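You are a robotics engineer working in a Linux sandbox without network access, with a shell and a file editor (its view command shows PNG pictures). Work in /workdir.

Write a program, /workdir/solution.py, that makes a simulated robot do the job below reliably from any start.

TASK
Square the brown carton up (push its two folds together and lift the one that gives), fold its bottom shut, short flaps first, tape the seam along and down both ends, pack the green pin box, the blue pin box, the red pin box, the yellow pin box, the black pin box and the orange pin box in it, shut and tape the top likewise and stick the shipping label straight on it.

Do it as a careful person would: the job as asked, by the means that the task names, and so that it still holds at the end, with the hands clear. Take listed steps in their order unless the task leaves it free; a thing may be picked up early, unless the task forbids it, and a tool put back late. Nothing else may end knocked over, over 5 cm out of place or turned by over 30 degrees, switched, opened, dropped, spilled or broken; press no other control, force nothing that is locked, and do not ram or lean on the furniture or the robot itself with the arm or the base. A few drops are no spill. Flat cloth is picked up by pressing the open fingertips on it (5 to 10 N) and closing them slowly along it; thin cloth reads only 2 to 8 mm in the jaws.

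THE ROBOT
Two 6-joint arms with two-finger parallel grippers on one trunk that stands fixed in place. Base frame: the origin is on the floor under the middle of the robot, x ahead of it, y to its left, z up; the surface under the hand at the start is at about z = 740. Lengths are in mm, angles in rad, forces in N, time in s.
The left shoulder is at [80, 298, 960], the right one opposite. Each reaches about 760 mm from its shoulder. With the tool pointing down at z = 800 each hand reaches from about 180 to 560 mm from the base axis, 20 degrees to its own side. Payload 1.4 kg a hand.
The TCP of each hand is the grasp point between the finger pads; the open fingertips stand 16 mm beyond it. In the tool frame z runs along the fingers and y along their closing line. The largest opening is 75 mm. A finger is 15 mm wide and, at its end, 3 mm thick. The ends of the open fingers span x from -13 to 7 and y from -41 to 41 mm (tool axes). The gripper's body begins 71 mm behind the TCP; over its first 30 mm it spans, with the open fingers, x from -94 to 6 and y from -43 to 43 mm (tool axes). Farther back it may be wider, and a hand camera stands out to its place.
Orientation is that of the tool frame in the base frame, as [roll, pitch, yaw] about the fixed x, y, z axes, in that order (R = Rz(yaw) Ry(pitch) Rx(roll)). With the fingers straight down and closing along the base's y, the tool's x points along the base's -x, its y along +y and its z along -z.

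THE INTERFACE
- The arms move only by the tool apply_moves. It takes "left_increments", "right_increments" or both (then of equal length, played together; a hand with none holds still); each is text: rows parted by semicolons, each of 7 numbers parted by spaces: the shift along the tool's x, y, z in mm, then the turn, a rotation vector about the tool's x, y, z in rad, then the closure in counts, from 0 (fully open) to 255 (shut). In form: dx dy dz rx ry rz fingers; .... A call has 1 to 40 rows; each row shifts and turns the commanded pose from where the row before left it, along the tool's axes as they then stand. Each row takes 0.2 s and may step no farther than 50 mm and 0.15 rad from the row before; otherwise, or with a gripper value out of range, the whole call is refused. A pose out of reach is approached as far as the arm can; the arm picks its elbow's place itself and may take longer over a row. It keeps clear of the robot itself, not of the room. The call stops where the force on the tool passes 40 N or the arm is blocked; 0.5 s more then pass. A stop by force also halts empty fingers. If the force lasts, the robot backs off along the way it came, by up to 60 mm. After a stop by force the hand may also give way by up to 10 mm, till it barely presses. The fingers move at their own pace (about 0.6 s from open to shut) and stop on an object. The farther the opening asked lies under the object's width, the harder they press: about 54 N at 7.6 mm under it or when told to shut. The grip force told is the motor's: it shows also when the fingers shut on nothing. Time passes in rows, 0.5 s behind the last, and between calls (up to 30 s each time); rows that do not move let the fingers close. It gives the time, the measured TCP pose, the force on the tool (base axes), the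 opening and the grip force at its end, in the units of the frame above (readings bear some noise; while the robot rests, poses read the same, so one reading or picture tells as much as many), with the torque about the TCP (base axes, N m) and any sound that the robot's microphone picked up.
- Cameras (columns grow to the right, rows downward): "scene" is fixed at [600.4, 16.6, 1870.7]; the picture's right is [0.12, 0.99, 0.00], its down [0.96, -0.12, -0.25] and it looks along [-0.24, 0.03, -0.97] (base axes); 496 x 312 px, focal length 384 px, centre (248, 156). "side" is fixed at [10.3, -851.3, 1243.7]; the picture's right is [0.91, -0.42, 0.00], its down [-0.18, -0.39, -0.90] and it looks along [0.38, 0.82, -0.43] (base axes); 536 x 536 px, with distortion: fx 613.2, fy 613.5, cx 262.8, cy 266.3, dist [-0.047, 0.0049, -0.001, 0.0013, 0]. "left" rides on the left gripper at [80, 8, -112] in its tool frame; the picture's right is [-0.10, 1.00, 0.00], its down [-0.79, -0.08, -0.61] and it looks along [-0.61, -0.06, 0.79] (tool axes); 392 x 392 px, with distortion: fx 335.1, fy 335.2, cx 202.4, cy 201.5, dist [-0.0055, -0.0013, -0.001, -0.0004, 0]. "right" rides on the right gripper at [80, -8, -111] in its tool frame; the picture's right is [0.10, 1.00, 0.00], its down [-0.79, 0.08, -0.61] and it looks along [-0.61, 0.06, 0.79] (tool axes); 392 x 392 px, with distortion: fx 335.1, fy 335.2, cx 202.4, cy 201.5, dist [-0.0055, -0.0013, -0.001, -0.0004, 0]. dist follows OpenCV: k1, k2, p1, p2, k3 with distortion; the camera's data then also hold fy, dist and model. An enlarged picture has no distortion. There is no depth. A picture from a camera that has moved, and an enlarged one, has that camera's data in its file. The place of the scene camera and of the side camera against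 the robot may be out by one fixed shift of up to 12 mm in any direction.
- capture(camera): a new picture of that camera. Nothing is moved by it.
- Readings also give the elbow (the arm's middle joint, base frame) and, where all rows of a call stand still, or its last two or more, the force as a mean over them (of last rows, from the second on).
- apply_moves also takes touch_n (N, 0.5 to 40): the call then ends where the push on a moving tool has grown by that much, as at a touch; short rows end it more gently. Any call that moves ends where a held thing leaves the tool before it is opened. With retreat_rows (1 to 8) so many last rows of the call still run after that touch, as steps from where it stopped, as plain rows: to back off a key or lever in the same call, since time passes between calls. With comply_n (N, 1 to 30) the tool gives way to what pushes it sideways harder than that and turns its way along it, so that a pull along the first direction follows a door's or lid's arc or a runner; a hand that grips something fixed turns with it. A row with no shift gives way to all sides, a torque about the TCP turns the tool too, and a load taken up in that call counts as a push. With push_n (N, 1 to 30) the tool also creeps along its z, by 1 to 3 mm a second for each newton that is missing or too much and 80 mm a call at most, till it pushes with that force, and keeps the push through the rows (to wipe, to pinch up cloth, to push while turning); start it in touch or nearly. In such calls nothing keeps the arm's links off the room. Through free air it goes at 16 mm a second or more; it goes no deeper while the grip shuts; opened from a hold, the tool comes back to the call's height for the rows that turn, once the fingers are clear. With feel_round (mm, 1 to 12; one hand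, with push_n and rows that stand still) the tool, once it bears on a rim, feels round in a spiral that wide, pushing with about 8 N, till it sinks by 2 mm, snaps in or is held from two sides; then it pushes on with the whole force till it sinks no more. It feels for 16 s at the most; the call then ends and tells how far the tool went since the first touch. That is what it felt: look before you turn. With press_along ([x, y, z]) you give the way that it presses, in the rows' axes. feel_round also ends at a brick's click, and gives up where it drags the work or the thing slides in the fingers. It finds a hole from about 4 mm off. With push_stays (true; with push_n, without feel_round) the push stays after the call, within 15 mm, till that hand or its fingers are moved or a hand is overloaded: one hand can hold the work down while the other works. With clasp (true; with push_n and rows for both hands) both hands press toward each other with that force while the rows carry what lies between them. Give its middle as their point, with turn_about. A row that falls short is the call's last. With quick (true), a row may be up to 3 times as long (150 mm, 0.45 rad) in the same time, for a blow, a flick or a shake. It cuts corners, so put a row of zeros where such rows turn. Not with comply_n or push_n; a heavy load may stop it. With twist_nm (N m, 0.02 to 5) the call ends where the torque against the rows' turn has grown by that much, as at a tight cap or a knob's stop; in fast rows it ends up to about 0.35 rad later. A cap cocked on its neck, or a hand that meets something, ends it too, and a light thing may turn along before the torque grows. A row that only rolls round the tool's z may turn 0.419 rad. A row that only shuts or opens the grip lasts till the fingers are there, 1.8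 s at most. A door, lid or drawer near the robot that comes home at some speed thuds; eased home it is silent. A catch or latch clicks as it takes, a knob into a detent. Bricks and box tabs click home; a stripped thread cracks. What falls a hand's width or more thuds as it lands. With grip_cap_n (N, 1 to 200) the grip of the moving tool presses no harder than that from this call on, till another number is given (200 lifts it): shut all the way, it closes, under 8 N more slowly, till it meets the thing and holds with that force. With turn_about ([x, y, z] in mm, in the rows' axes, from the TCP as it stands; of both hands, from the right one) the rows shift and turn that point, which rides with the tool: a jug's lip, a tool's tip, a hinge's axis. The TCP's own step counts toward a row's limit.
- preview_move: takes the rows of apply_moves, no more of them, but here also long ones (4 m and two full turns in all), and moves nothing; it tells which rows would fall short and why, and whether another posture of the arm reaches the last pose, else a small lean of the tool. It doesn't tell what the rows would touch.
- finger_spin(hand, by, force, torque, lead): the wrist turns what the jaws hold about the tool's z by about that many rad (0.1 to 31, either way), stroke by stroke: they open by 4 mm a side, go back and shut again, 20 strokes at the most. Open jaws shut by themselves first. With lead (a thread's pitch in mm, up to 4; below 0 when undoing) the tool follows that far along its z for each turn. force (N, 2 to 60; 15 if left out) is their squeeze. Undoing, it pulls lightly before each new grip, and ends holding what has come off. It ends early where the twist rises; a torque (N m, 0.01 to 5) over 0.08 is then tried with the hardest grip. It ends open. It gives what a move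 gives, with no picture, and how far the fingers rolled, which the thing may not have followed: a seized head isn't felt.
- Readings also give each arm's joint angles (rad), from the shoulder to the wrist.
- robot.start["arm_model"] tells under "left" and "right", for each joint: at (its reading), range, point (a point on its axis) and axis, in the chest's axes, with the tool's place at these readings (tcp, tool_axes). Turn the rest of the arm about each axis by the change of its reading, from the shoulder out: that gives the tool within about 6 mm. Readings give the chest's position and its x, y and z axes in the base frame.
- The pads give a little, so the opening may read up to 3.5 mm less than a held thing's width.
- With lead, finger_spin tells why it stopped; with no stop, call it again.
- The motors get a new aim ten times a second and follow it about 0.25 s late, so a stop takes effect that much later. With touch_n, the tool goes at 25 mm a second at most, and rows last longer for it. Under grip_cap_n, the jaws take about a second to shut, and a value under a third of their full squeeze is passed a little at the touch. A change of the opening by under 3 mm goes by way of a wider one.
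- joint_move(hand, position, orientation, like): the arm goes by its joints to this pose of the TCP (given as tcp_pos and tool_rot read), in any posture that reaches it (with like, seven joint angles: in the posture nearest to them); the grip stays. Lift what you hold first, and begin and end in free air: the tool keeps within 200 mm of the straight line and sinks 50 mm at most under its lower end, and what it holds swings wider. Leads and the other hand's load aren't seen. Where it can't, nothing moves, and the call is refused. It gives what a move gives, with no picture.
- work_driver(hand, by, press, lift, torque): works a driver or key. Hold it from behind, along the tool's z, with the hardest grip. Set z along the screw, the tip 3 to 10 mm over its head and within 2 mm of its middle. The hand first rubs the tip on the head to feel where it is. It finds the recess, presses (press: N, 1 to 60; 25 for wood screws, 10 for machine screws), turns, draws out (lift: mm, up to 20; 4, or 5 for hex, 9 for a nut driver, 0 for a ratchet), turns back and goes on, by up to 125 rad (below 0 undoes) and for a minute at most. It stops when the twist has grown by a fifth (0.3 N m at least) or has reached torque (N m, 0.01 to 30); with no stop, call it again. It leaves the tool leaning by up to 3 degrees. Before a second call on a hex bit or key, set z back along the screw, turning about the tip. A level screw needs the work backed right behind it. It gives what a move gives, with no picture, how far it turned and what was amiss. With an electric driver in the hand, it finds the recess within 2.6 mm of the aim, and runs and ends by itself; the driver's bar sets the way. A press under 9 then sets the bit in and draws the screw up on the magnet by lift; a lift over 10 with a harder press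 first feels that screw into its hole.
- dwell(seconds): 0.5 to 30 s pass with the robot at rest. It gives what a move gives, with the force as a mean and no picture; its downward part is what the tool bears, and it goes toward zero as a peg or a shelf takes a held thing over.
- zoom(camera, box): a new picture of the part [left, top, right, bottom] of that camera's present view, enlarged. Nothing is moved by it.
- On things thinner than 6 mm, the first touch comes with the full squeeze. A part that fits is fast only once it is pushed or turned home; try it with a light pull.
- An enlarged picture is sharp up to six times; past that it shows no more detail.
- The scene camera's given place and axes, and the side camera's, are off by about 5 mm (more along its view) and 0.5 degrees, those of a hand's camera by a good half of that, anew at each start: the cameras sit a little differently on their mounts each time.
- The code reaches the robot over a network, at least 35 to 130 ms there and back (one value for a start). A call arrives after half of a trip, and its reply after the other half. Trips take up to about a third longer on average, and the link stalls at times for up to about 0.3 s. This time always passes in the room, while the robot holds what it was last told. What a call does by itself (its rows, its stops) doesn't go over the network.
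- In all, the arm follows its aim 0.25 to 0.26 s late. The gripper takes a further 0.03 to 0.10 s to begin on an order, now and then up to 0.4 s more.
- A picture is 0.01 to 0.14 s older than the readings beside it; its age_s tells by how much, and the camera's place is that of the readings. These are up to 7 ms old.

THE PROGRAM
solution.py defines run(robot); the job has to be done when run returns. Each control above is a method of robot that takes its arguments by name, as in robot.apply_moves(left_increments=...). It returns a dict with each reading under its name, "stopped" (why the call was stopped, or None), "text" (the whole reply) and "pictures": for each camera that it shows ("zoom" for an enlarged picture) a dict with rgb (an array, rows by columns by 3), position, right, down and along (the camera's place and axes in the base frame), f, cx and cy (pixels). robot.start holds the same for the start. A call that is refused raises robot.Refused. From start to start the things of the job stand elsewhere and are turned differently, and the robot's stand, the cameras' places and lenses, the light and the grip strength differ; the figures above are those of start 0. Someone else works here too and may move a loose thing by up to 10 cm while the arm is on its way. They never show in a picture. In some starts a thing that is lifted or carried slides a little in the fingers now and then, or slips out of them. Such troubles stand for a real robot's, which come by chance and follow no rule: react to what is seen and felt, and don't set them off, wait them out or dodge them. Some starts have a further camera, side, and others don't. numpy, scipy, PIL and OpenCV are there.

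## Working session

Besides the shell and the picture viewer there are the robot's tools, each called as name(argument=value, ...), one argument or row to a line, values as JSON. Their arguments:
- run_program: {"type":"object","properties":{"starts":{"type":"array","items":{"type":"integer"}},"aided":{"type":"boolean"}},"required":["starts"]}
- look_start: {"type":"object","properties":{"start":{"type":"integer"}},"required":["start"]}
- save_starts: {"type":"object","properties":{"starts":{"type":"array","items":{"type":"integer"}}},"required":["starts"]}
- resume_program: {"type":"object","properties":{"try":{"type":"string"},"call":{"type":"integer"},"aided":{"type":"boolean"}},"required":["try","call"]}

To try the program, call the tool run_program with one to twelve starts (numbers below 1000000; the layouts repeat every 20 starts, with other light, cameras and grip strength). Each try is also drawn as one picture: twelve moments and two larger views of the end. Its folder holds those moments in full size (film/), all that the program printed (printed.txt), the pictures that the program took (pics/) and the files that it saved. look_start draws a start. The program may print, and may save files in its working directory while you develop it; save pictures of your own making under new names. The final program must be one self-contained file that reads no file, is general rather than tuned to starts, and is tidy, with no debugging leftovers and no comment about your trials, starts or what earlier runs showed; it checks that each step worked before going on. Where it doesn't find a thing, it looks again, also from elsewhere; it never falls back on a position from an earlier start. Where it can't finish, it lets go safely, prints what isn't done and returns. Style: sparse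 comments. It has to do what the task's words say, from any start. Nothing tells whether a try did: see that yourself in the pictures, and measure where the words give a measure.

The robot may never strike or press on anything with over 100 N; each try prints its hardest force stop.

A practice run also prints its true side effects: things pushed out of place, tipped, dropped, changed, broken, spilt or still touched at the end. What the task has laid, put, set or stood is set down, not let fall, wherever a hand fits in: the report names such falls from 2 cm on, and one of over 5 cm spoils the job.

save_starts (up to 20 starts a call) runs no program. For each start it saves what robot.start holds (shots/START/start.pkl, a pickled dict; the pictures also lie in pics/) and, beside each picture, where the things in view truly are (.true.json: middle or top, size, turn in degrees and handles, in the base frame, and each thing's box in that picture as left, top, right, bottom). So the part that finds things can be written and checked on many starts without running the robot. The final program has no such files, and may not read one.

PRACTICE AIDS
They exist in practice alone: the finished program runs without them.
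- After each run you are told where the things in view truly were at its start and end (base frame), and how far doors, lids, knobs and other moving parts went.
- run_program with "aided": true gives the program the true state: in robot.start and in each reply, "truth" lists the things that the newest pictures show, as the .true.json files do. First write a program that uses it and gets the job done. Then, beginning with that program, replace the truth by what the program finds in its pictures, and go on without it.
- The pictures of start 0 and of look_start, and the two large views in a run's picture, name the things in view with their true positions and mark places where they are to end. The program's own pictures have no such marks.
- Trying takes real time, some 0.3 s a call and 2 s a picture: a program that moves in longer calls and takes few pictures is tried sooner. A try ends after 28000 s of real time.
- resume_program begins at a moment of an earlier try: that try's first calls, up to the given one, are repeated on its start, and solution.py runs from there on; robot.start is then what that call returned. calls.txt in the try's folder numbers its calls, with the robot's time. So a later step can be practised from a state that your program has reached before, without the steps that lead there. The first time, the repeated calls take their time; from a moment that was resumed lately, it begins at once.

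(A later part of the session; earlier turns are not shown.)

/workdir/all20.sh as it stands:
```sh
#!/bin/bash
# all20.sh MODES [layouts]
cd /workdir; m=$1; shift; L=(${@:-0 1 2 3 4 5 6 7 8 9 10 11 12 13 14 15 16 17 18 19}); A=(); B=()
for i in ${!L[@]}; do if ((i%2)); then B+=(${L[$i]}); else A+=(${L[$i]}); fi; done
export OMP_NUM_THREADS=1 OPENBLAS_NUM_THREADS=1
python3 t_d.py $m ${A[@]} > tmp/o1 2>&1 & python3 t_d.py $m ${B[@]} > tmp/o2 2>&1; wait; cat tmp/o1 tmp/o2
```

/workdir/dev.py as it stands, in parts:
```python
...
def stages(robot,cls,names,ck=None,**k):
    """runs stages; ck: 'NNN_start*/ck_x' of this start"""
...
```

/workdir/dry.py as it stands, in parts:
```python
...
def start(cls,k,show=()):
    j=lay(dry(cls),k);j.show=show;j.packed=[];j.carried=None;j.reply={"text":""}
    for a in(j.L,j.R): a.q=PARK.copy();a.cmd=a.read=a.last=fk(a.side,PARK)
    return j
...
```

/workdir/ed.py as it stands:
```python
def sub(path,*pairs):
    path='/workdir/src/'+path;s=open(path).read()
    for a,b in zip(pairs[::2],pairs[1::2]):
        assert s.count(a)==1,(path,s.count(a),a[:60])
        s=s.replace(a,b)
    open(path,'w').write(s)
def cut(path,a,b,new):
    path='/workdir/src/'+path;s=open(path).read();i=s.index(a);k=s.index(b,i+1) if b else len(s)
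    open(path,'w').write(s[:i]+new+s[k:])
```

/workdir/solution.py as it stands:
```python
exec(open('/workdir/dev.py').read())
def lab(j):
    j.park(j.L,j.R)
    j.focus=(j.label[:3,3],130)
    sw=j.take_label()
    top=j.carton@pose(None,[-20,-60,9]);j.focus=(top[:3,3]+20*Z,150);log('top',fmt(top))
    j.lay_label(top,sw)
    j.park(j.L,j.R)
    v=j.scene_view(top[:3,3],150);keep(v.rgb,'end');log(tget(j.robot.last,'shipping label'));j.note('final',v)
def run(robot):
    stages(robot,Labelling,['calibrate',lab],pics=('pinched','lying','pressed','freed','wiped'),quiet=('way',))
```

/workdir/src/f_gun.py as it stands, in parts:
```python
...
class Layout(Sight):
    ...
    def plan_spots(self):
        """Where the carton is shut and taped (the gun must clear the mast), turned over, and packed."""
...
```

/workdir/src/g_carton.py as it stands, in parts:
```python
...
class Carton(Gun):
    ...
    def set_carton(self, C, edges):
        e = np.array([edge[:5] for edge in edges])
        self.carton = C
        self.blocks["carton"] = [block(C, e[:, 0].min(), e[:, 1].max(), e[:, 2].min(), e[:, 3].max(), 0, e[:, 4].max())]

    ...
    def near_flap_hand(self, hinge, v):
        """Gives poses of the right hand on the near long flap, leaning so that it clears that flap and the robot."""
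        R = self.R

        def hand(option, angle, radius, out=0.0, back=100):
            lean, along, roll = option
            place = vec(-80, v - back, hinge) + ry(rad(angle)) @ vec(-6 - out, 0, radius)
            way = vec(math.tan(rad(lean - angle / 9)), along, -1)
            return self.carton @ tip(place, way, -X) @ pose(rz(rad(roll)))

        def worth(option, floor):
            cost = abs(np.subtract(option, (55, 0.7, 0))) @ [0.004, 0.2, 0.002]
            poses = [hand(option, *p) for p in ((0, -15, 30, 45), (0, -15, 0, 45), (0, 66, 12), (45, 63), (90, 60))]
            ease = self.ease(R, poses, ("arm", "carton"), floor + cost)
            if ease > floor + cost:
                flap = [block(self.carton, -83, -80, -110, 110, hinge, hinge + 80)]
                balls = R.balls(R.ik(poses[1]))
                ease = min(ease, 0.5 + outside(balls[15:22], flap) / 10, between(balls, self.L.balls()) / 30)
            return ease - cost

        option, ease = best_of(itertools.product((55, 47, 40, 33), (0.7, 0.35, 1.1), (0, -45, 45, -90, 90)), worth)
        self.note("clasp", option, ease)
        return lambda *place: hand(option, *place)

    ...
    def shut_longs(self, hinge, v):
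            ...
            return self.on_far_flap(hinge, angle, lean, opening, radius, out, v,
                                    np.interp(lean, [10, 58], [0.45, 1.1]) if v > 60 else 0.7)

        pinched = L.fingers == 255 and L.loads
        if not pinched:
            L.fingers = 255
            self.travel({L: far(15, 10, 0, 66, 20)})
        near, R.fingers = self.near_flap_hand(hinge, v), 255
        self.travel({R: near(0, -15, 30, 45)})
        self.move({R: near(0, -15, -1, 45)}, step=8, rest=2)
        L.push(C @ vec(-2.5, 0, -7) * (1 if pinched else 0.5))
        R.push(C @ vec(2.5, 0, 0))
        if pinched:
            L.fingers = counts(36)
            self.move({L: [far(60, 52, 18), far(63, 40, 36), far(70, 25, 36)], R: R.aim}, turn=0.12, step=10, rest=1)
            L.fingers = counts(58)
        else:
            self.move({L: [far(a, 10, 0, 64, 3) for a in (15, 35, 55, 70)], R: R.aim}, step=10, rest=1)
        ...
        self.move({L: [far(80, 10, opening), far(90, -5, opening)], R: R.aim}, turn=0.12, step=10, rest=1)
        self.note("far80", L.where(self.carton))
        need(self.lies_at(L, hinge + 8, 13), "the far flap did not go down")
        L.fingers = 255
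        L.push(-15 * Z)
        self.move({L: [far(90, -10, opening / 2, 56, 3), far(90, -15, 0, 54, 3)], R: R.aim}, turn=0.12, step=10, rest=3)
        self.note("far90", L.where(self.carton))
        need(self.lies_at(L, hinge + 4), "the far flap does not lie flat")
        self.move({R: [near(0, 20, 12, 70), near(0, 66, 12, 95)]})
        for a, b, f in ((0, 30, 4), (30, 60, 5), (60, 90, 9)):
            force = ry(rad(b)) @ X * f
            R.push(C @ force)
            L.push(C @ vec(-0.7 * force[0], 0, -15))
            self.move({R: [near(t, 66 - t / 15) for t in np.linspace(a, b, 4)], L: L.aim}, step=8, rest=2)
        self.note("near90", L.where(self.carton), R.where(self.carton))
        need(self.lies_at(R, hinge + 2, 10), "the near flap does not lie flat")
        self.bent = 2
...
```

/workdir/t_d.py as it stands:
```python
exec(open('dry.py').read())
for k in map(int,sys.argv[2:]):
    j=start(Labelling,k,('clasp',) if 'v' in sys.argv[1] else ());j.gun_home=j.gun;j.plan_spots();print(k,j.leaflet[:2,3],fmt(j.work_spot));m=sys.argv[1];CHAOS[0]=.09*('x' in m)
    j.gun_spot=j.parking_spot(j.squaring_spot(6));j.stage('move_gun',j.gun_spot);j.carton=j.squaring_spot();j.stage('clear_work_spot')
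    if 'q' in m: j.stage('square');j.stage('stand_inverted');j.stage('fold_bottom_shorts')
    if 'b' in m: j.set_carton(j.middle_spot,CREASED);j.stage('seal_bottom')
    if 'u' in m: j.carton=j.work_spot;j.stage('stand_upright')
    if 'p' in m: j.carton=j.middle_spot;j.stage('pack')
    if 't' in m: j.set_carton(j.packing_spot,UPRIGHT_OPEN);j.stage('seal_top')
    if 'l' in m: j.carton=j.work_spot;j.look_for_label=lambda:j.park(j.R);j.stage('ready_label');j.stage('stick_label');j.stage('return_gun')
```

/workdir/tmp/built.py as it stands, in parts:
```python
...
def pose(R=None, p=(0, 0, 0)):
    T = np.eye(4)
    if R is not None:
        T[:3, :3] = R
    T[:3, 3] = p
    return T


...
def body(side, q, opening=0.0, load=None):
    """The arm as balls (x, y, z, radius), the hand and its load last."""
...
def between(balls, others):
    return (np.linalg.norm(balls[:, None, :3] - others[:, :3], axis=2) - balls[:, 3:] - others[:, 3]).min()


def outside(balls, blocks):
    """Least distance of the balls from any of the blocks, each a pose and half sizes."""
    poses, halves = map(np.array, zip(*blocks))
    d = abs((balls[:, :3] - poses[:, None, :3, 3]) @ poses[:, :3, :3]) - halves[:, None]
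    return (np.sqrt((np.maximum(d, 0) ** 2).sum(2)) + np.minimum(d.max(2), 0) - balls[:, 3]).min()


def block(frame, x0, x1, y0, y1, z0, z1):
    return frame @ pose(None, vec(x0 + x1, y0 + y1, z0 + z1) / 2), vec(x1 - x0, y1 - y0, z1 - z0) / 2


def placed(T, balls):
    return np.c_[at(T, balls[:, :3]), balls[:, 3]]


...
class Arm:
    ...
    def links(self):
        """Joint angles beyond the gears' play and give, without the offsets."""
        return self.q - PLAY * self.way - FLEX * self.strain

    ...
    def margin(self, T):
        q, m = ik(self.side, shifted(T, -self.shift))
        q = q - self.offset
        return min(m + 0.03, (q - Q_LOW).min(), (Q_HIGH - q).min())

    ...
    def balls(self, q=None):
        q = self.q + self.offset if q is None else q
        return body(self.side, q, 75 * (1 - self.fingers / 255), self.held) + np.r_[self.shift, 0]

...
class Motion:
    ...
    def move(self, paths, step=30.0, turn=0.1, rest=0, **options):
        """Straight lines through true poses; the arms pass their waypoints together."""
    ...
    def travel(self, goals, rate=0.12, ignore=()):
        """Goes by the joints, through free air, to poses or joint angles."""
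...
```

```bash
cd /workdir; ./all20.sh tv 2 9 2>&1 | tail -60
```

```text
2 [475. -18.] <336,-169,740|32.9>
   move_gun 22s cpu1 r:label=3@lay_gun:123
   seal_top 181s cpu5 arms=25@shut_top:479/15,15 r:own=-6@shut_longs:525 r:cmast=-2@end_strip:100/14 r:label=-3@take_gun:117 clasp((81.5,0,35),1.0) clasp((55,1.1,45),(-0.26)) clasp((20,1.1,0.8,0),1.0)
9 [471.6  79.2] <333,-174,740|32.1>
   move_gun 26s cpu1 r:own=-1@take_gun:110 r:gun=3@lay_gun:129
   seal_top 179s cpu4 arms=25@shut_top:479/15,15 r:own=-12@shut_longs:525 r:cmast=-2@end_strip:100/14 r:gun=-6@take_gun:110 clasp((81.5,0,35),1.0) clasp((47,0.7,45),(-0.35)) clasp((20,1.1,0.8,0),1.0)
```

```bash
cd /workdir; grep -n "near(0, -15" src/g_carton.py; python3 - <<'E'
from ed import *
sub('src/g_carton.py',"((0, -15, 30, 45), (0, -15, 0, 45), (0, 66, 12), (45, 63), (90, 60))","((0, 15, 28, 45), (0, -12, 8, 45), (0, 66, 12), (45, 63), (90, 60))")
sub('src/g_carton.py',"""        self.travel({R: near(0, -15, 30, 45)})
        self.move({R: near(0, -15, -1, 45)}, step=8, rest=2)""","""        self.travel({R: near(0, 15, 28, 45)})
        self.move({R: [near(0, -12, 8, 45), near(0, -12, -1, 45)]}, step=8, rest=2)""")
sub('src/g_carton.py',"near(0, 20, 12, 70), near(0, 66, 12, 95)","near(0, 20, 12, 70), near(0, 66, 12, 95)")
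E
./all20.sh t 2 4 6 9 10 0 2>&1 | grep -v move_gun
```

```text
504:        self.travel({R: near(0, -15, 30, 45)})
505:        self.move({R: near(0, -15, -1, 45)}, step=8, rest=2)
2 [475. -18.] <336,-169,740|32.9>
   seal_top 181s cpu5 arms=25@shut_top:479/15,15 r:own=-6@shut_longs:525 r:cmast=-2@end_strip:100/14 r:label=-3@take_gun:117
6 [ 487.4 -137.2] <348,-152,740|35.6>
   seal_top 183s cpu5 arms=25@shut_top:479/15,15 r:own=3@shut_longs:525 r:cmast=2@end_strip:100/14 r:gun=-6@lay_gun:129
10 [487.  -98.2] <348,-153,740|35.5>
   seal_top 183s cpu5 arms=25@shut_top:479/15,15 r:own=2@shut_longs:525 r:cmast=2@end_strip:100/14 r:gun=-6@take_gun:110
4 [471.  -64.9] <332,-175,740|32.0>
   seal_top 191s cpu6 arms=25@shut_top:479/15,15 r:own=-12@shut_longs:525 r:cmast=-2@end_strip:100/14 r:gun=-6@lay_gun:129
9 [471.6  79.2] <333,-174,740|32.1>
   seal_top 179s cpu4 arms=25@shut_top:479/15,15 r:own=-12@shut_longs:525 r:cmast=-2@end_strip:100/14 r:gun=-6@take_gun:110
0 [588.7  40.3] <380,-105,740|44.0>
   seal_top 181s cpu5 arms=25@shut_top:479/15,15 r:gun=-6@take_gun:110Traceback (most recent call last):
  File "<stdin>", line 2, in <module>
  File "/workdir/ed.py", line 2, in sub
    path='/workdir/src/'+path;s=open(path).read()
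                                ~~~~^^^^^^
FileNotFoundError: [Errno 2] No such file or directory: '/workdir/src/src/g_carton.py'
```

```bash
cd /workdir; sed -n 525p src/g_carton.py; cat t_d.py | head -70; cat dry.py | head -80
```

```text
        self.move({R: [near(0, 20, 12, 70), near(0, 66, 12, 95)]})
exec(open('dry.py').read())
for k in map(int,sys.argv[2:]):
    j=start(Labelling,k,('clasp',) if 'v' in sys.argv[1] else ());j.gun_home=j.gun;j.plan_spots();print(k,j.leaflet[:2,3],fmt(j.work_spot));m=sys.argv[1];CHAOS[0]=.09*('x' in m)
    j.gun_spot=j.parking_spot(j.squaring_spot(6));j.stage('move_gun',j.gun_spot);j.carton=j.squaring_spot();j.stage('clear_work_spot')
    if 'q' in m: j.stage('square');j.stage('stand_inverted');j.stage('fold_bottom_shorts')
    if 'b' in m: j.set_carton(j.middle_spot,CREASED);j.stage('seal_bottom')
    if 'u' in m: j.carton=j.work_spot;j.stage('stand_upright')
    if 'p' in m: j.carton=j.middle_spot;j.stage('pack')
    if 't' in m: j.set_carton(j.packing_spot,UPRIGHT_OPEN);j.stage('seal_top')
    if 'l' in m: j.carton=j.work_spot;j.look_for_label=lambda:j.park(j.R);j.stage('ready_label');j.stage('stick_label');j.stage('return_gun')
# kinematic dry run: reports least joint margin and clearance per stage
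exec(open('/workdir/dev.py').read())
import re
def dry(cls):
    class Dry(cls):
        def play(s,plans,**k):
            f=sys._getframe()
            while f.f_code.co_name in('play','move','travel','hold','grip','park','roll','succeeds'): f=f.f_back
            s.tag=f'{f.f_code.co_name}:{f.f_lineno}'
            for i in range(len(next(iter(plans.values())))):
                for a,p in plans.items():
                    a.cmd=p[i];q,m=ik(a.side,p[i]);bc=a.balls(q);s.rec(a.name[0]+':own',a.own_room(q)-3);s.rec(a.name[0]+':cmast',outside(bc[4:],[MAST])+8,'/%d'%(4+np.argmin([outside(b[None],[MAST]) for b in bc[4:]])) if outside(bc[4:],[MAST])<0 else '');a.q=q-a.give(q-a.give(q));a.read=fk(a.side,a.q);s.rec('m'+a.name[0],m,'/j%d'%(np.minimum(q-Q_LOW,Q_HIGH-q).argmin()+1) if m>min(np.minimum(q-Q_LOW,Q_HIGH-q))-1e-6 else '/far')
                s.rows+=1
                if s.rows%2==0:
                    A,B=s.L.balls(),s.R.balls();D=np.linalg.norm(A[:,None,:3]-B[:,:3],axis=2)-A[:,3:]-B[:,3];s.rec('arms',D.min(),'/%d,%d'%np.unravel_index(D.argmin(),D.shape))
                    for a in plans:
                        b=a.balls()
                        for n,bs in {**s.blocks}.items():
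                            bb=b[4:] if n not in('carton','table','gun')+tuple(COLOURS) else np.vstack([b[4:19],b[20:22]])
                            s.rec(a.name[0]+':'+n,outside(bb,bs))
            s.rows+=3
            for a in plans: a.gap=75*(1-a.fingers/255)
        def rec(s,k,v,x=''):
            if v<s.least.get(k,(1e9,))[0]: s.least[k]=(v,s.tag+x)
        def note(s,tag,*a,**k):
            if tag in('clasped','drawing'): s.blocks.pop('carton',0)
            if tag in s.show: s.out.append(f'{tag}'+re.sub(r'np.float64|(?<=\.\d\d)\d+| ','',str(a)))
        def settle(s,*a,**k): s.rows+=4
        def holds(s,*a): return True
        def gave_way(s,*a): return True
        def locate(s,*e,busy=None,least=0): s.set_carton(s.carton,e[0]);s.park(*[a for a in(s.L,s.R) if a is not busy]);return e[0]
        def clasping(s,*a): return True
        def lies_at(s,*a): return True
        def hand_view(s,*a): return s.scene
        def scene_view(s,*a): return s.scene
        def look_for_box(s,n):
            s.park(s.L)
            if n not in s.boxes: s.set_box(n,level(*s.on_table(-60,480),770))
        def look_for_flat(s,r): s.park(s.L,s.R);s.blocks['carton']=flat_blocks(s.carton)
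        def look_for_gun(s): s.park(s.R)
        def stage(s,name,*a):
            s.least={};s.tag='';s.out=[];s.rows=0;t0=time.time()
            try: getattr(s,name)(*a)
            except Failed as e: print('gave up',name,e);s.withdraw(s.R,s.L)
            bad=[f'{k}={v:.2f}@{t}' if k in('ml','mr') else f'{k}={v:.0f}@{t}' for k,(v,t) in s.least.items() if v<{'ml':.06,'mr':.06,'arms':35}.get(k,3) and not(name in('fold_bottom_shorts','seal_bottom','seal_top','pack') and k.endswith(':carton'))]
            if bad or s.out: print('  ',name,f'{s.rows/5:.0f}s cpu{time.time()-t0:.0f}',*bad,*s.out)
    return Dry
def start(cls,k,show=()):
    j=lay(dry(cls),k);j.show=show;j.packed=[];j.carried=None;j.reply={"text":""}
    for a in(j.L,j.R): a.q=PARK.copy();a.cmd=a.read=a.last=fk(a.side,PARK)
    return j
gun_stays=lambda *a:True
find_boxes=lambda *a:{}
fit_edges=lambda v,e,f,*a:(1,f)
_need=need
CHAOS=[0];_rng=np.random.default_rng(1)
def need(c,t):
    if _rng.random()<CHAOS[0]*(1 if t else .08): raise Failed('chaos '+str(t))
find_label=lambda *a:None
```

```bash
cd /workdir; cat > t_nf.py <<'E'
exec(open('dry.py').read())
for k in (9,2,6):
    j=start(Labelling,k,());j.plan_spots();j.set_carton(j.work_spot,UPRIGHT_OPEN);R=j.R;R.fingers=255;hinge=99;v=85
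    def hand(option, angle, radius, out=0.0, back=100):
            lean, along, roll = option
            place = vec(-80, v - back, hinge) + ry(rad(angle)) @ vec(-6 - out, 0, radius)
            way = vec(math.tan(rad(lean - angle / 9)), along, -1)
            return j.carton @ tip(place, way, -X) @ pose(rz(rad(roll)))
    res=[]
    for o in itertools.product((60,55,47,40,33,25),(0,0.35,0.7,1.1,1.6),(0,-45,45,-90,90,135)):
        ps=[hand(o,*p) for p in ((0, -15, 30, 45), (0, -15, 0, 45), (0, 66, 12,95), (45, 63), (90, 60))]
        m=[R.margin(T) for T in ps]
        pl=[];ow=[]
        for T in ps:
            q=R.ik(T);links,hull=body(1,q)[:15],placed(fk(1,q),HULL)
            pl.append(outside(np.vstack([links[4:],hull]),[PLATFORM]));ow.append(between(hull,links[:5])-6)
        flap=[block(j.carton,-83,-80,-110,110,hinge,hinge+80)]
        fl=outside(R.balls(R.ik(ps[1]))[15:22],flap)
        res.append((min(min(m)*60,min(pl),min(ow),fl+10),o,np.round(min(m),2),np.round(pl),np.round(ow),round(fl)))
    res.sort(key=lambda r:-r[0]);print(k)
    for r in res[:6]: print(*r)
E
python3 t_nf.py
```

```text
9
1.4027431100946615 (33, 1.6, 90) 0.24 [  1.  27.  65. 109. 121.] [ 52.  73.  62.  97. 112.] -7
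0.7251663364543504 (25, 1.1, 90) 0.33 [  1.  26.  68. 109. 123.] [ 56.  81.  71. 112. 127.] -9
0.27065768679091207 (47, 0.7, 45) 0.16 [  0.  26.  65. 107.  92.] [ 2. 20.  1. 57. 84.] -7
-1.1040820526993684 (60, 1.6, 45) 0.38 [ -1.  24.  51. 101.  97.] [ 1. 20.  2. 58. 86.] -5
-1.7377437771707775 (55, 1.1, 45) 0.25 [ -2.  24.  55. 102.  92.] [ 1. 19. -1. 55. 83.] -2
-2.8824378702357905 (40, 0.35, 45) 0.09 [  0.  25.  77. 113.  90.] [11. 27.  0. 57. 82.] -13
2
3.7710378859148364 (60, 1.6, 45) 0.37 [  4.  29.  56. 106. 101.] [ 4. 24.  7. 62. 89.] -5
3.4974752557118407 (33, 1.6, 90) 0.24 [  6.  31.  70. 113. 126.] [ 56.  76.  66. 100. 114.] -7
3.0452492740819537 (55, 1.1, 45) 0.26 [  3.  28.  59. 106.  95.] [ 3. 22.  4. 60. 87.] -2
2.8367720430089065 (47, 0.7, 45) 0.17 [  5.  30.  69. 112.  95.] [ 4. 23.  6. 62. 88.] -7
0.7251663364544996 (25, 1.1, 90) 0.33 [  6.  31.  71. 113. 127.] [ 60.  85.  75. 114. 129.] -9
-0.13935071266189425 (40, 1.6, 90) 0.3 [ -0.  25.  64. 109. 120.] [ 49.  71.  60.  99. 114.] 2
6
12.305301232290056 (60, 1.1, 45) 0.21 [ 16.  22.  69. 108.  95.] [ 18.  38.  17.  72. 100.] 8
12.073117550362745 (40, 1.6, 90) 0.3 [ 17.  42.  81. 126. 137.] [ 63.  84.  73. 108. 122.] 2
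11.43288337122366 (33, 1.1, 90) 0.42 [ 16.  40.  83. 126. 137.] [ 65.  91.  81. 122. 136.] 1
10.463622292333639 (47, 1.6, 90) 0.38 [ 10.  35.  76. 119. 131.] [ 56.  78.  68. 107. 122.] 8
8.717796549697596 (40, 1.1, 90) 0.47 [  9.  33.  78. 120. 130.] [ 56.  82.  76. 120. 136.] 7
7.760335805050978 (55, 1.1, 45) 0.3 [ 21.  31.  76. 120. 107.] [ 13.  35.  21.  77. 103.] -2
```

```bash
cd /workdir; python3 - <<'E'
from ed import *
sub('g_carton.py',"((0, -15, 30, 45), (0, -15, 0, 45), (0, 66, 12), (45, 63), (90, 60))","(\n                (0, -8, 20, 45), (0, -15, 0, 45), (0, 20, 10, 70), (0, 66, 10, 95), (45, 63), (90, 60))")
sub('g_carton.py',"self.travel({R: near(0, -15, 30, 45)})","self.travel({R: near(0, -8, 20, 45)})")
sub('g_carton.py',"near(0, 20, 12, 70), near(0, 66, 12, 95)","near(0, 20, 10, 70), near(0, 66, 10, 95)")
sub('g_carton.py',"(55, 47, 40, 33), (0.7, 0.35, 1.1), (0, -45, 45, -90, 90)","(55, 47, 40, 33), (0.7, 0.35, 1.1, 1.6), (0, -45, 45, -90, 90)")
E
./all20.sh btv 2 4 6 9 10 0 2>&1 | grep -v move_gun | cut -c1-330
```

```text
2 [475. -18.] <336,-169,740|32.9>
   seal_bottom 162s cpu4 r:cmast=-1@end_strip:100/14 r:label=-3@take_gun:117 clasp((81.5,0,50),0.9) clasp((55,0.7,90),(0.82)) clasp((20,1.1,0.8,0),1.0)
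   seal_top 187s cpu6 r:cmast=-2@end_strip:100/14 arms=18@shut_top:480/15,15 r:label=-5@lay_gun:123 r:gun=-6@take_gun:110 clasp((81.5,0,35),1.0) clasp((40,1.6,90),(-0.25)) clasp((20,1.1,0.8,0),1.0)
6 [ 487.4 -137.2] <348,-152,740|35.6>
   clear_work_spot 37s cpu1 clasp('restage','black',1.0,1.0) clasp('restage','green',1.0,1.0)
   seal_bottom 169s cpu4 r:cmast=2@end_strip:100/14 r:gun=-6@lay_gun:129 clasp((81.5,0,50),0.9) clasp((55,0.7,90),(0.82)) clasp((20,1.1,0.8,0),1.0)
   seal_top 190s cpu5 r:cmast=2@end_strip:100/14 arms=25@shut_top:480/15,15 clasp((81.5,0,35),1.0) clasp((33,1.1,90),(0.29)) clasp((20,1.1,0.8,0),1.0)
10 [487.  -98.2] <348,-153,740|35.5>
   clear_work_spot 42s cpu1 clasp('restage','black',1.0,1.0) clasp('restage','red',1.0,1.0)
   seal_bottom 168s cpu4 r:cmast=2@end_strip:100/14 r:gun=-6@take_gun:110 clasp((81.5,0,50),0.9) clasp((55,0.7,90),(0.82)) clasp((20,1.1,0.8,0),1.0)
   seal_top 190s cpu5 r:cmast=2@end_strip:100/14 arms=25@shut_top:480/15,15 clasp((81.5,0,35),1.0) clasp((33,1.1,90),(0.29)) clasp((20,1.1,0.8,0),1.0)
4 [471.  -64.9] <332,-175,740|32.0>
   seal_bottom 168s cpu5 arms=32@shut_longs:506/14,21 r:cmast=-2@end_strip:100/14 r:gun=-6@lay_gun:129 clasp((81.5,0,50),0.9) clasp((47,0.35,90),(0.71)) clasp((20,1.1,0.8,0),1.0)
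   seal_top 202s cpu6 r:own=-1@shut_longs:505 r:cmast=-2@end_strip:100/14 arms=18@shut_top:480/15,15 r:gun=-6@take_gun:110 clasp((81.5,0,35),1.0) clasp((40,1.6,90),(-0.53)) clasp((20,1.1,0.8,0),1.0)
9 [471.6  79.2] <333,-174,740|32.1>
   seal_bottom 165s cpu4 r:cmast=-2@end_strip:100/14 mr=0.03@lay_gun:122/j4 r:gun=-6@lay_gun:129 clasp((81.5,0,50),0.9) clasp((55,0.7,90),(0.72)) clasp((20,1.1,0.8,0),1.0)
   seal_top 187s cpu5 r:own=-0@shut_longs:505 r:cmast=-2@end_strip:100/14 arms=25@shut_top:480/15,15 r:feeder=-2@shut_longs:538 r:gun=-6@take_gun:110 clasp((81.5,0,35),1.0) clasp((40,1.6,90),(-0.49)) clasp((20,1.1,0.8,0),1.0)
0 [588.7  40.3] <380,-105,740|44.0>
   seal_bottom 164s cpu4 clasp((81.5,0,50),0.9) clasp((55,0.7,45),(0.91)) clasp((20,1.1,0.8,0),1.0)
   seal_top 182s cpu5 arms=18@shut_top:480/15,15 clasp((81.5,0,35),1.0) clasp((47,0.7,90),(0.78)) clasp((20,0.8,0.4,0),1.0)
```

```bash
cd /workdir; cat > stub_all.py <<'E'
exec(open('/workdir/dev.py').read())
ALL=['calibrate','park_gun','clear_work_spot','square','stand_inverted','fold_bottom_shorts','seal_bottom','stand_upright','pack','seal_top','ready_label','stick_label','return_gun']
def run(robot):
    stages(robot,Labelling,ALL,pics=('ended','wiped'),truths=('carried','near90','gripped','put','far80'),quiet=('way',),cks=('shut',))
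E
cp stub_all.py solution.py
```

```text
(no output)
```

run_program(
  starts=[0,1,2,4,7,9,10,12,15,16,17,18],
  aided=true,
)

```text
start 0: the program ran to its end; ended at 264 s after 146 calls; force stops 0; side effects: none; picture: runs/053_start0/film.png
truly, at the start (base frame, mm): brown carton middle [435.0, 86.0, 742.0], turned -84.0 degrees; pin box middle [315.0, 317.0, 755.0], turned -93.0 degrees; brown carton inside top [393.0, 82.0, 823.0], turned -84.0 degrees; pin box middle [355.0, 459.0, 755.0], turned -163.0 degrees; pin box middle [396.0, 262.0, 755.0], turned -49.0 degrees; pin box middle [507.0, 438.0, 755.0], turned -114.0 degrees; pin box middle [525.0, 305.0, 755.0], turned -119.0 degrees; pin box middle [601.0, 437.0, 755.0], turned -71.0 degrees; shipping label middle [326.0, -472.0, 815.0], turned -85.0 degrees; brown carton front bottom flap middle [347.0, 78.0, 742.0], turned to 0.0 degrees (shut 90.0, open 0.0); brown carton left bottom flap middle [347.0, 108.0, 748.0], turned to 0.0 degrees (shut 90.0, open 0.0); brown carton back bottom flap middle [362.0, -81.0, 751.0], turned to 0.0 degrees (shut 90.0, open 0.0); brown carton right bottom flap middle [369.0, -111.0, 745.0], turned to -0.0 degrees (shut 90.0, open 0.0); brown carton left wall middle [432.0, 116.0, 748.0], turned to 2.0 degrees (shut 90.0, open 0.0); brown carton back wall middle [451.0, -73.0, 751.0], turned to 178.0 degrees (shut 90.0, open 0.0); brown carton right wall middle [454.0, -103.0, 745.0], turned to 2.0 degrees (shut 90.0, open 0.0)
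truly, at the end (base frame, mm): brown carton middle [330.0, -28.0, 742.0], turned -98.0 degrees; pin box middle [315.0, 317.0, 755.0], turned -93.0 degrees; brown carton inside top [288.0, -22.0, 823.0], turned -98.0 degrees; pin box middle [355.0, 459.0, 755.0], turned -163.0 degrees; pin box middle [409.0, 238.0, 755.0], turned -50.0 degrees; pin box middle [507.0, 438.0, 755.0], turned -114.0 degrees; pin box middle [525.0, 305.0, 755.0], turned -119.0 degrees; pin box middle [601.0, 437.0, 755.0], turned -71.0 degrees; shipping label middle [326.0, -472.0, 815.0], turned -85.0 degrees; brown carton back wall middle [316.0, -123.0, 873.0], turned to 127.1 degrees (shut 90.0, open 0.0); brown carton back top flap middle [404.0, -136.0, 873.0], turned to 0.0 degrees (shut 90.0, open 0.0); brown carton left wall middle [339.0, 35.0, 809.0], turned to 52.9 degrees (shut 90.0, open 0.0); brown carton left bottom flap middle [255.0, 47.0, 809.0], turned to 0.1 degrees (shut 90.0, open 0.0); brown carton back bottom flap middle [228.0, -110.0, 873.0], turned to 0.0 degrees (shut 90.0, open 0.0); brown carton left top flap middle [423.0, 22.0, 808.0], turned to 0.6 degrees (shut 90.0, open 0.0); brown carton right wall middle [307.0, -186.0, 806.0], turned to 52.9 degrees (shut 90.0, open 0.0)
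truly, parts that move: brown carton front bottom flap turns from 90 (shut) to 0 (open) degrees: 0 at the start, 0 to 0.7 on the way, 0.7 at the end; brown carton left bottom flap turns from 90 (shut) to 0 (open) degrees: 0 at the start, 0 to 0.1 on the way, 0.1 at the end; brown carton back bottom flap turns from 90 (shut) to 0 (open) degrees: 0 at the start, 0 to 0 on the way, 0 at the end; brown carton right bottom flap turns from 90 (shut) to 0 (open) degrees: -0 at the start, -0 to 0.9 on the way, 0.8 at the end; brown carton left wall turns from 90 (shut) to 0 (open) degrees: 2 at the start, 2 to 102.2 on the way, 52.9 at the end; brown carton back wall turns from 90 (shut) to 0 (open) degrees: 178 at the start, 45 to 178 on the way, 127.1 at the end; brown carton right wall turns from 90 (shut) to 0 (open) degrees: 2 at the start, 2 to 135 on the way, 52.9 at the end; brown carton left top flap turns from 90 (shut) to 0 (open) degrees: 0 at the start, -2 to 0.6 on the way, 0.6 at the end

start 1: the program ran to its end; ended at 262 s after 156 calls; force stops 0; side effects: none; picture: runs/053_start1/film.png
truly, at the start (base frame, mm): brown carton middle [378.0, 80.0, 742.0], turned -90.0 degrees; pin box middle [650.0, 338.0, 755.0], turned -124.0 degrees; brown carton inside top [336.0, 80.0, 823.0], turned -90.0 degrees; pin box middle [545.0, 404.0, 755.0], turned 3.0 degrees; pin box middle [390.0, 318.0, 755.0], turned 109.0 degrees; pin box middle [310.0, 333.0, 755.0], turned -103.0 degrees; pin box middle [513.0, 264.0, 755.0], turned -161.0 degrees; pin box middle [433.0, 435.0, 755.0], turned -45.0 degrees; shipping label middle [405.0, -471.0, 815.0], turned -82.0 degrees; brown carton back bottom flap middle [289.0, -80.0, 751.0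], turned to 0.0 degrees (shut 90.0, open 0.0); brown carton right bottom flap middle [293.0, -110.0, 745.0], turned to -0.0 degrees (shut 90.0, open 0.0); brown carton front bottom flap middle [289.0, 80.0, 742.0], turned to 0.0 degrees (shut 90.0, open 0.0); brown carton back wall middle [378.0, -80.0, 751.0], turned to 178.0 degrees (shut 90.0, open 0.0); brown carton left bottom flap middle [293.0, 110.0, 748.0], turned to 0.0 degrees (shut 90.0, open 0.0); brown carton right wall middle [378.0, -111.0, 745.0], turned to 2.0 degrees (shut 90.0, open 0.0); brown carton left wall middle [378.0, 110.0, 748.0], turned to 2.0 degrees (shut 90.0, open 0.0)
truly, at the end (base frame, mm): brown carton middle [356.0, -40.0, 742.0], turned -85.0 degrees; pin box middle [650.0, 338.0, 755.0], turned -124.0 degrees; brown carton inside top [314.0, -43.0, 823.0], turned -85.0 degrees; pin box middle [545.0, 404.0, 755.0], turned 3.0 degrees; pin box middle [345.0, 230.0, 755.0], turned 117.0 degrees; pin box middle [310.0, 333.0, 755.0], turned -103.0 degrees; pin box middle [515.0, 269.0, 755.0], turned -165.0 degrees; pin box middle [433.0, 435.0, 755.0], turned -45.0 degrees; shipping label middle [405.0, -471.0, 815.0], turned -82.0 degrees; brown carton back wall middle [361.0, -90.0, 897.0], turned to 108.4 degrees (shut 90.0, open 0.0); brown carton back top flap middle [449.0, -81.0, 897.0], turned to 0.0 degrees (shut 90.0, open 0.0); brown carton back bottom flap middle [272.0, -98.0, 897.0], turned to 0.0 degrees (shut 90.0, open 0.0); brown carton left wall middle [348.0, 47.0, 820.0], turned to 71.6 degrees (shut 90.0, open 0.0); brown carton left top flap middle [433.0, 54.0, 820.0], turned to 1.3 degrees (shut 90.0, open 0.0); brown carton right wall middle [369.0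, -176.0, 819.0], turned to 71.6 degrees (shut 90.0, open 0.0); brown carton left bottom flap middle [264.0, 39.0, 820.0], turned to 0.3 degrees (shut 90.0, open 0.0)
truly, parts that move: brown carton back bottom flap turns from 90 (shut) to 0 (open) degrees: 0 at the start, 0 to 0 on the way, 0 at the end; brown carton right bottom flap turns from 90 (shut) to 0 (open) degrees: -0 at the start, -0 to -0 on the way, -0 at the end; brown carton front bottom flap turns from 90 (shut) to 0 (open) degrees: 0 at the start, 0 to 0 on the way, 0 at the end; brown carton back wall turns from 90 (shut) to 0 (open) degrees: 178 at the start, 45 to 178 on the way, 108.4 at the end; brown carton left bottom flap turns from 90 (shut) to 0 (open) degrees: 0 at the start, 0 to 0.3 on the way, 0.3 at the end; brown carton right wall turns from 90 (shut) to 0 (open) degrees: 2 at the start, 2 to 135 on the way, 71.6 at the end; brown carton left wall turns from 90 (shut) to 0 (open) degrees: 2 at the start, 2 to 101.2 on the way, 71.6 at the end; brown carton left top flap turns from 90 (shut) to 0 (open) degrees: 0 at the start, 0 to 1.3 on the way, 1.3 at the end

start 2: the program ran to its end; ended at 291 s after 176 calls; force stops 0; side effects: none; picture: runs/053_start2/film.png
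truly, at the start (base frame, mm): brown carton middle [334.0, 56.0, 742.0], turned -86.0 degrees; pin box middle [253.0, 223.0, 755.0], turned -28.0 degrees; brown carton inside top [292.0, 53.0, 823.0], turned -86.0 degrees; pin box middle [357.0, 432.0, 755.0], turned -26.0 degrees; pin box middle [356.0, 272.0, 755.0], turned 175.0 degrees; pin box middle [234.0, 397.0, 755.0], turned 14.0 degrees; pin box middle [459.0, 279.0, 755.0], turned -33.0 degrees; pin box middle [470.0, 378.0, 755.0], turned 120.0 degrees; shipping label middle [402.0, -497.0, 815.0], turned -111.0 degrees; brown carton front bottom flap middle [245.0, 50.0, 742.0], turned to 0.0 degrees (shut 90.0, open 0.0); brown carton left bottom flap middle [247.0, 80.0, 748.0], turned to 0.0 degrees (shut 90.0, open 0.0); brown carton left wall middle [332.0, 86.0, 748.0], turned to 2.0 degrees (shut 90.0, open 0.0); brown carton back bottom flap middle [256.0, -110.0, 751.0], turned to 0.0 degrees (shut 90.0, open 0.0); brown carton back wall middle [344.0, -104.0, 751.0], turned to 178.0 degrees (shut 90.0, open 0.0); brown carton right bottom flap middle [262.0, -139.0, 745.0], turned to -0.0 degrees (shut 90.0, open 0.0); brown carton right wall middle [346.0, -134.0, 745.0], turned to 2.0 degrees (shut 90.0, open 0.0)
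truly, at the end (base frame, mm): brown carton middle [325.0, 29.0, 742.0], turned -94.0 degrees; pin box middle [251.0, 233.0, 755.0], turned -23.0 degrees; brown carton inside top [283.0, 31.0, 823.0], turned -94.0 degrees; pin box middle [357.0, 432.0, 755.0], turned -26.0 degrees; pin box middle [336.0, 225.0, 755.0], turned -166.0 degrees; pin box middle [234.0, 397.0, 755.0], turned 14.0 degrees; pin box middle [459.0, 279.0, 755.0], turned -33.0 degrees; pin box middle [470.0, 378.0, 755.0], turned 120.0 degrees; shipping label middle [402.0, -497.0, 815.0], turned -111.0 degrees; brown carton back bottom flap middle [229.0, -65.0, 870.0], turned to 1.6 degrees (shut 90.0, open 0.0); brown carton back wall middle [318.0, -71.0, 871.0], turned to 128.5 degrees (shut 90.0, open 0.0); brown carton left bottom flap middle [244.0, 95.0, 807.0], turned to 1.2 degrees (shut 90.0, open 0.0); brown carton left wall middle [329.0, 90.0, 808.0], turned to 51.5 degrees (shut 90.0, open 0.0); brown carton back top flap middle [406.0, -77.0, 871.0], turned to 0.0 degrees (shut 90.0, open 0.0); brown carton right bottom flap middle [229.0, -127.0, 805.0], turned to -0.7 degrees (shut 90.0, open 0.0); brown carton right wall middle [314.0, -132.0, 805.0], turned to 51.5 degrees (shut 90.0, open 0.0)
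truly, parts that move: brown carton front bottom flap turns from 90 (shut) to 0 (open) degrees: 0 at the start, 0 to 1.1 on the way, 1.1 at the end; brown carton left bottom flap turns from 90 (shut) to 0 (open) degrees: 0 at the start, 0 to 1.2 on the way, 1.2 at the end; brown carton left wall turns from 90 (shut) to 0 (open) degrees: 2 at the start, 2 to 100.4 on the way, 51.5 at the end; brown carton back bottom flap turns from 90 (shut) to 0 (open) degrees: 0 at the start, 0 to 10.2 on the way, 1.6 at the end; brown carton back wall turns from 90 (shut) to 0 (open) degrees: 178 at the start, 45 to 178 on the way, 128.5 at the end; brown carton right bottom flap turns from 90 (shut) to 0 (open) degrees: -0 at the start, -0.7 to 0.1 on the way, -0.7 at the end; brown carton right wall turns from 90 (shut) to 0 (open) degrees: 2 at the start, 2 to 135 on the way, 51.5 at the end; brown carton left top flap turns from 90 (shut) to 0 (open) degrees: 0 at the start, 0 to 0 on the way, 0 at the end

start 4: the program ran to its end; ended at 1033 s after 580 calls; force stops 0; side effects: pk carton back bottom is still touched; pk gun is still touched; picture: runs/053_start4/film.png
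truly, at the start (base frame, mm): brown carton middle [304.0, -27.0, 742.0], turned -82.0 degrees; pin box middle [208.0, 188.0, 755.0], turned 95.0 degrees; brown carton inside top [262.0, -33.0, 823.0], turned -82.0 degrees; pin box middle [288.0, 354.0, 755.0], turned 60.0 degrees; pin box middle [316.0, 188.0, 755.0], turned 138.0 degrees; pin box middle [529.0, 258.0, 755.0], turned -24.0 degrees; pin box middle [435.0, 200.0, 755.0], turned -101.0 degrees; pin box middle [562.0, 366.0, 755.0], turned -151.0 degrees; shipping label middle [413.0, -562.0, 815.0], turned -109.0 degrees; brown carton left wall middle [300.0, 3.0, 748.0], turned to 2.0 degrees (shut 90.0, open 0.0); brown carton left bottom flap middle [215.0, -9.0, 748.0], turned to 0.0 degrees (shut 90.0, open 0.0); brown carton front bottom flap middle [216.0, -39.0, 742.0], turned to 0.0 degrees (shut 90.0, open 0.0); brown carton left top flap middle [384.0, 14.0, 748.0], turned to 0.0 degrees (shut 90.0, open 0.0); brown carton front top flap middle [392.0, -15.0, 742.0], turned to 0.0 degrees (shut 90.0, open 0.0); brown carton back wall middle [326.0, -185.0, 751.0], turned to 178.0 degrees (shut 90.0, open 0.0); brown carton back bottom flap middle [238.0, -198.0, 751.0], turned to 0.0 degrees (shut 90.0, open 0.0)
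truly, at the end (base frame, mm): brown carton middle [263.0, -207.0, 869.0], turned -58.0 degrees; pin box middle [208.0, 188.0, 755.0], turned 95.0 degrees; brown carton inside top [332.0, -163.0, 911.0], turned -58.0 degrees; pin box middle [288.0, 354.0, 755.0], turned 60.0 degrees; pin box middle [319.0, 183.0, 755.0], turned 141.0 degrees; pin box middle [529.0, 258.0, 755.0], turned -24.0 degrees; pin box middle [435.0, 200.0, 755.0], turned -101.0 degrees; pin box middle [562.0, 366.0, 755.0], turned -151.0 degrees; shipping label middle [413.0, -562.0, 815.0], turned -109.0 degrees; brown carton back bottom flap middle [370.0, -147.0, 917.0], turned to 90.4 degrees (shut 90.0, open 0.0); red tape gun middle [272.0, -81.0, 1110.0], turned -70.0 degrees; brown carton back wall middle [405.0, -125.0, 869.0], turned to 92.4 degrees (shut 90.0, open 0.0); brown carton left bottom flap middle [294.0, -106.0, 910.0], turned to 94.9 degrees (shut 90.0, open 0.0); brown carton front bottom flap middle [297.0, -185.0, 917.0], turned to 90.4 degrees (shut 90.0, open 0.0); brown carton left wall middle [274.0, -71.0, 869.0], turned to 87.6 degrees (shut 90.0, open 0.0); brown carton right bottom flap middle [373.0, -225.0, 910.0], turned to 94.0 degrees (shut 90.0, open 0.0)
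truly, parts that move: brown carton left wall turns from 90 (shut) to 0 (open) degrees: 2 at the start, 2 to 98.5 on the way, 87.6 at the end; brown carton left bottom flap turns from 90 (shut) to 0 (open) degrees: 0 at the start, 0 to 171.8 on the way, 94.9 at the end; brown carton front bottom flap turns from 90 (shut) to 0 (open) degrees: 0 at the start, -9.1 to 90.5 on the way, 90.4 at the end; brown carton left top flap turns from 90 (shut) to 0 (open) degrees: 0 at the start, 0 to 0 on the way, 0 at the end; brown carton front top flap turns from 90 (shut) to 0 (open) degrees: 0 at the start, -2.8 to 3.3 on the way, 2.1 at the end; brown carton back wall turns from 90 (shut) to 0 (open) degrees: 178 at the start, 45 to 178 on the way, 92.4 at the end; brown carton back bottom flap turns from 90 (shut) to 0 (open) degrees: 0 at the start, 0 to 90.4 on the way, 90.4 at the end; brown carton right bottom flap turns from 90 (shut) to 0 (open) degrees: -0 at the start, -0 to 170.5 on the way, 94 at the end

start 7: the program ran to its end; ended at 900 s after 542 calls; force stops 0; side effects: pk yellow is still touched; picture: runs/053_start7/film.png
truly, at the start (base frame, mm): brown carton middle [379.0, -47.0, 742.0], turned -93.0 degrees; pin box middle [588.0, 220.0, 755.0], turned 94.0 degrees; brown carton inside top [337.0, -44.0, 823.0], turned -93.0 degrees; pin box middle [243.0, 195.0, 755.0], turned 92.0 degrees; pin box middle [347.0, 143.0, 755.0], turned -10.0 degrees; pin box middle [337.0, 275.0, 755.0], turned -108.0 degrees; pin box middle [484.0, 204.0, 755.0], turned -18.0 degrees; pin box middle [426.0, 346.0, 755.0], turned 122.0 degrees; shipping label middle [295.0, -572.0, 815.0], turned -77.0 degrees; brown carton front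 bottom flap middle [290.0, -42.0, 742.0], turned to 0.0 degrees (shut 90.0, open 0.0); brown carton back bottom flap middle [281.0, -201.0, 751.0], turned to 0.0 degrees (shut 90.0, open 0.0); brown carton left bottom flap middle [296.0, -12.0, 748.0], turned to 0.0 degrees (shut 90.0, open 0.0); brown carton back wall middle [370.0, -206.0, 751.0], turned to 178.0 degrees (shut 90.0, open 0.0); brown carton left wall middle [381.0, -17.0, 748.0], turned to 2.0 degrees (shut 90.0, open 0.0); brown carton front top flap middle [468.0, -52.0, 742.0], turned to 0.0 degrees (shut 90.0, open 0.0); brown carton left top flap middle [466.0, -22.0, 748.0], turned to 0.0 degrees (shut 90.0, open 0.0)
truly, at the end (base frame, mm): brown carton middle [415.0, -13.0, 790.0], turned -53.0 degrees; pin box middle [416.0, -97.0, 762.0], turned 129.0 degrees; brown carton inside top [350.0, -63.0, 748.0], turned -53.0 degrees; pin box middle [365.0, -30.0, 761.0], turned 128.0 degrees; pin box middle [326.0, -75.0, 761.0], turned -57.0 degrees; pin box middle [355.0, -101.0, 946.0], turned 127.0 degrees; pin box middle [484.0, 204.0, 755.0], turned -18.0 degrees; pin box middle [426.0, 346.0, 755.0], turned 122.0 degrees; shipping label middle [295.0, -572.0, 815.0], turned -77.0 degrees; brown carton back top flap middle [290.0, -117.0, 879.0], turned to 1.0 degrees (shut 90.0, open 0.0); brown carton front top flap middle [415.0, -14.0, 879.0], turned to 0.4 degrees (shut 90.0, open 0.0); brown carton right top flap middle [421.0, -155.0, 875.0], turned to -1.5 degrees (shut 90.0, open 0.0); brown carton left top flap middle [284.0, 23.0, 875.0], turned to 0.0 degrees (shut 90.0, open 0.0); brown carton back wall middle [289.0, -118.0, 790.0], turned to 92.4 degrees (shut 90.0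, open 0.0); brown carton right wall middle [420.0, -155.0, 790.0], turned to 87.6 degrees (shut 90.0, open 0.0); brown carton left wall middle [284.0, 23.0, 790.0], turned to 87.6 degrees (shut 90.0, open 0.0)
truly, parts that move: brown carton front bottom flap turns from 90 (shut) to 0 (open) degrees: 0 at the start, -9.1 to 90.4 on the way, 90.1 at the end; brown carton back bottom flap turns from 90 (shut) to 0 (open) degrees: 0 at the start, -0.1 to 90.4 on the way, 90 at the end; brown carton left bottom flap turns from 90 (shut) to 0 (open) degrees: 0 at the start, 0 to 171.4 on the way, 89.8 at the end; brown carton back wall turns from 90 (shut) to 0 (open) degrees: 178 at the start, 45 to 178 on the way, 92.4 at the end; brown carton left wall turns from 90 (shut) to 0 (open) degrees: 2 at the start, 2 to 135 on the way, 87.6 at the end; brown carton front top flap turns from 90 (shut) to 0 (open) degrees: 0 at the start, -6.2 to 2.5 on the way, 0.4 at the end; brown carton left top flap turns from 90 (shut) to 0 (open) degrees: 0 at the start, 0 to 0 on the way, 0 at the end; brown carton back top flap turns from 90 (shut) to 0 (open) degrees: 0 at the start, 0 to 1.1 on the way, 1 at the end

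start 9: the program ran to its end; ended at 264 s after 145 calls; force stops 2, the hardest at 44 N; side effects: pk label feed is still touched; picture: runs/053_start9/film.png
truly, at the start (base frame, mm): brown carton middle [302.0, 130.0, 742.0], turned -90.0 degrees; pin box middle [315.0, 465.0, 755.0], turned -4.0 degrees; brown carton inside top [260.0, 130.0, 823.0], turned -90.0 degrees; pin box middle [385.0, 287.0, 755.0], turned 0.0 degrees; pin box middle [436.0, 457.0, 755.0], turned 110.0 degrees; pin box middle [298.0, 385.0, 755.0], turned 14.0 degrees; pin box middle [250.0, 300.0, 755.0], turned -20.0 degrees; pin box middle [521.0, 387.0, 755.0], turned -75.0 degrees; shipping label middle [246.0, -429.0, 815.0], turned -80.0 degrees; brown carton back wall middle [301.0, -30.0, 751.0], turned to 178.0 degrees (shut 90.0, open 0.0); brown carton back bottom flap middle [212.0, -29.0, 751.0], turned to 0.0 degrees (shut 90.0, open 0.0); brown carton front bottom flap middle [213.0, 131.0, 742.0], turned to 0.0 degrees (shut 90.0, open 0.0); brown carton left wall middle [302.0, 160.0, 748.0], turned to 2.0 degrees (shut 90.0, open 0.0); brown carton left bottom flap middle [217.0, 161.0, 748.0], turned to 0.0 degrees (shut 90.0, open 0.0); brown carton back top flap middle [390.0, -30.0, 751.0], turned to 0.0 degrees (shut 90.0, open 0.0); brown carton front top flap middle [391.0, 130.0, 742.0], turned to 0.0 degrees (shut 90.0, open 0.0)
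truly, at the end (base frame, mm): brown carton middle [306.0, -88.0, 742.0], turned -82.0 degrees; pin box middle [315.0, 465.0, 755.0], turned -4.0 degrees; brown carton inside top [264.0, -94.0, 823.0], turned -82.0 degrees; pin box middle [385.0, 287.0, 755.0], turned 0.0 degrees; pin box middle [436.0, 457.0, 755.0], turned 110.0 degrees; pin box middle [298.0, 385.0, 755.0], turned 14.0 degrees; pin box middle [248.0, 297.0, 755.0], turned -23.0 degrees; pin box middle [521.0, 387.0, 755.0], turned -75.0 degrees; shipping label middle [246.0, -429.0, 815.0], turned -80.0 degrees; brown carton left wall middle [291.0, 15.0, 823.0], turned to 84.1 degrees (shut 90.0, open 0.0); brown carton right wall middle [324.0, -207.0, 823.0], turned to 84.1 degrees (shut 90.0, open 0.0); brown carton left bottom flap middle [207.0, 2.0, 823.0], turned to 0.7 degrees (shut 90.0, open 0.0); brown carton right top flap middle [408.0, -194.0, 823.0], turned to 0.2 degrees (shut 90.0, open 0.0); brown carton left top flap middle [375.0, 27.0, 823.0], turned to 0.0 degrees (shut 90.0, open 0.0); brown carton right bottom flap middle [240.0, -219.0, 823.0], turned to 0.0 degrees (shut 90.0, open 0.0); brown carton back wall middle [308.0, -104.0, 905.0], turned to 95.9 degrees (shut 90.0, open 0.0)
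truly, parts that move: brown carton back wall turns from 90 (shut) to 0 (open) degrees: 178 at the start, 45 to 178 on the way, 95.9 at the end; brown carton back bottom flap turns from 90 (shut) to 0 (open) degrees: 0 at the start, 0 to 0 on the way, 0 at the end; brown carton front bottom flap turns from 90 (shut) to 0 (open) degrees: 0 at the start, 0 to 0.8 on the way, 0.4 at the end; brown carton left wall turns from 90 (shut) to 0 (open) degrees: 2 at the start, 2 to 135 on the way, 84.1 at the end; brown carton left bottom flap turns from 90 (shut) to 0 (open) degrees: 0 at the start, 0 to 0.7 on the way, 0.7 at the end; brown carton back top flap turns from 90 (shut) to 0 (open) degrees: 0 at the start, 0 to 0 on the way, 0 at the end; brown carton front top flap turns from 90 (shut) to 0 (open) degrees: 0 at the start, 0 to 0.1 on the way, 0.1 at the end; brown carton left top flap turns from 90 (shut) to 0 (open) degrees: 0 at the start, 0 to 0 on the way, 0 at the end

start 10: the program ran to its end; ended at 323 s after 209 calls; force stops 0; side effects: none; picture: runs/053_start10/film.png
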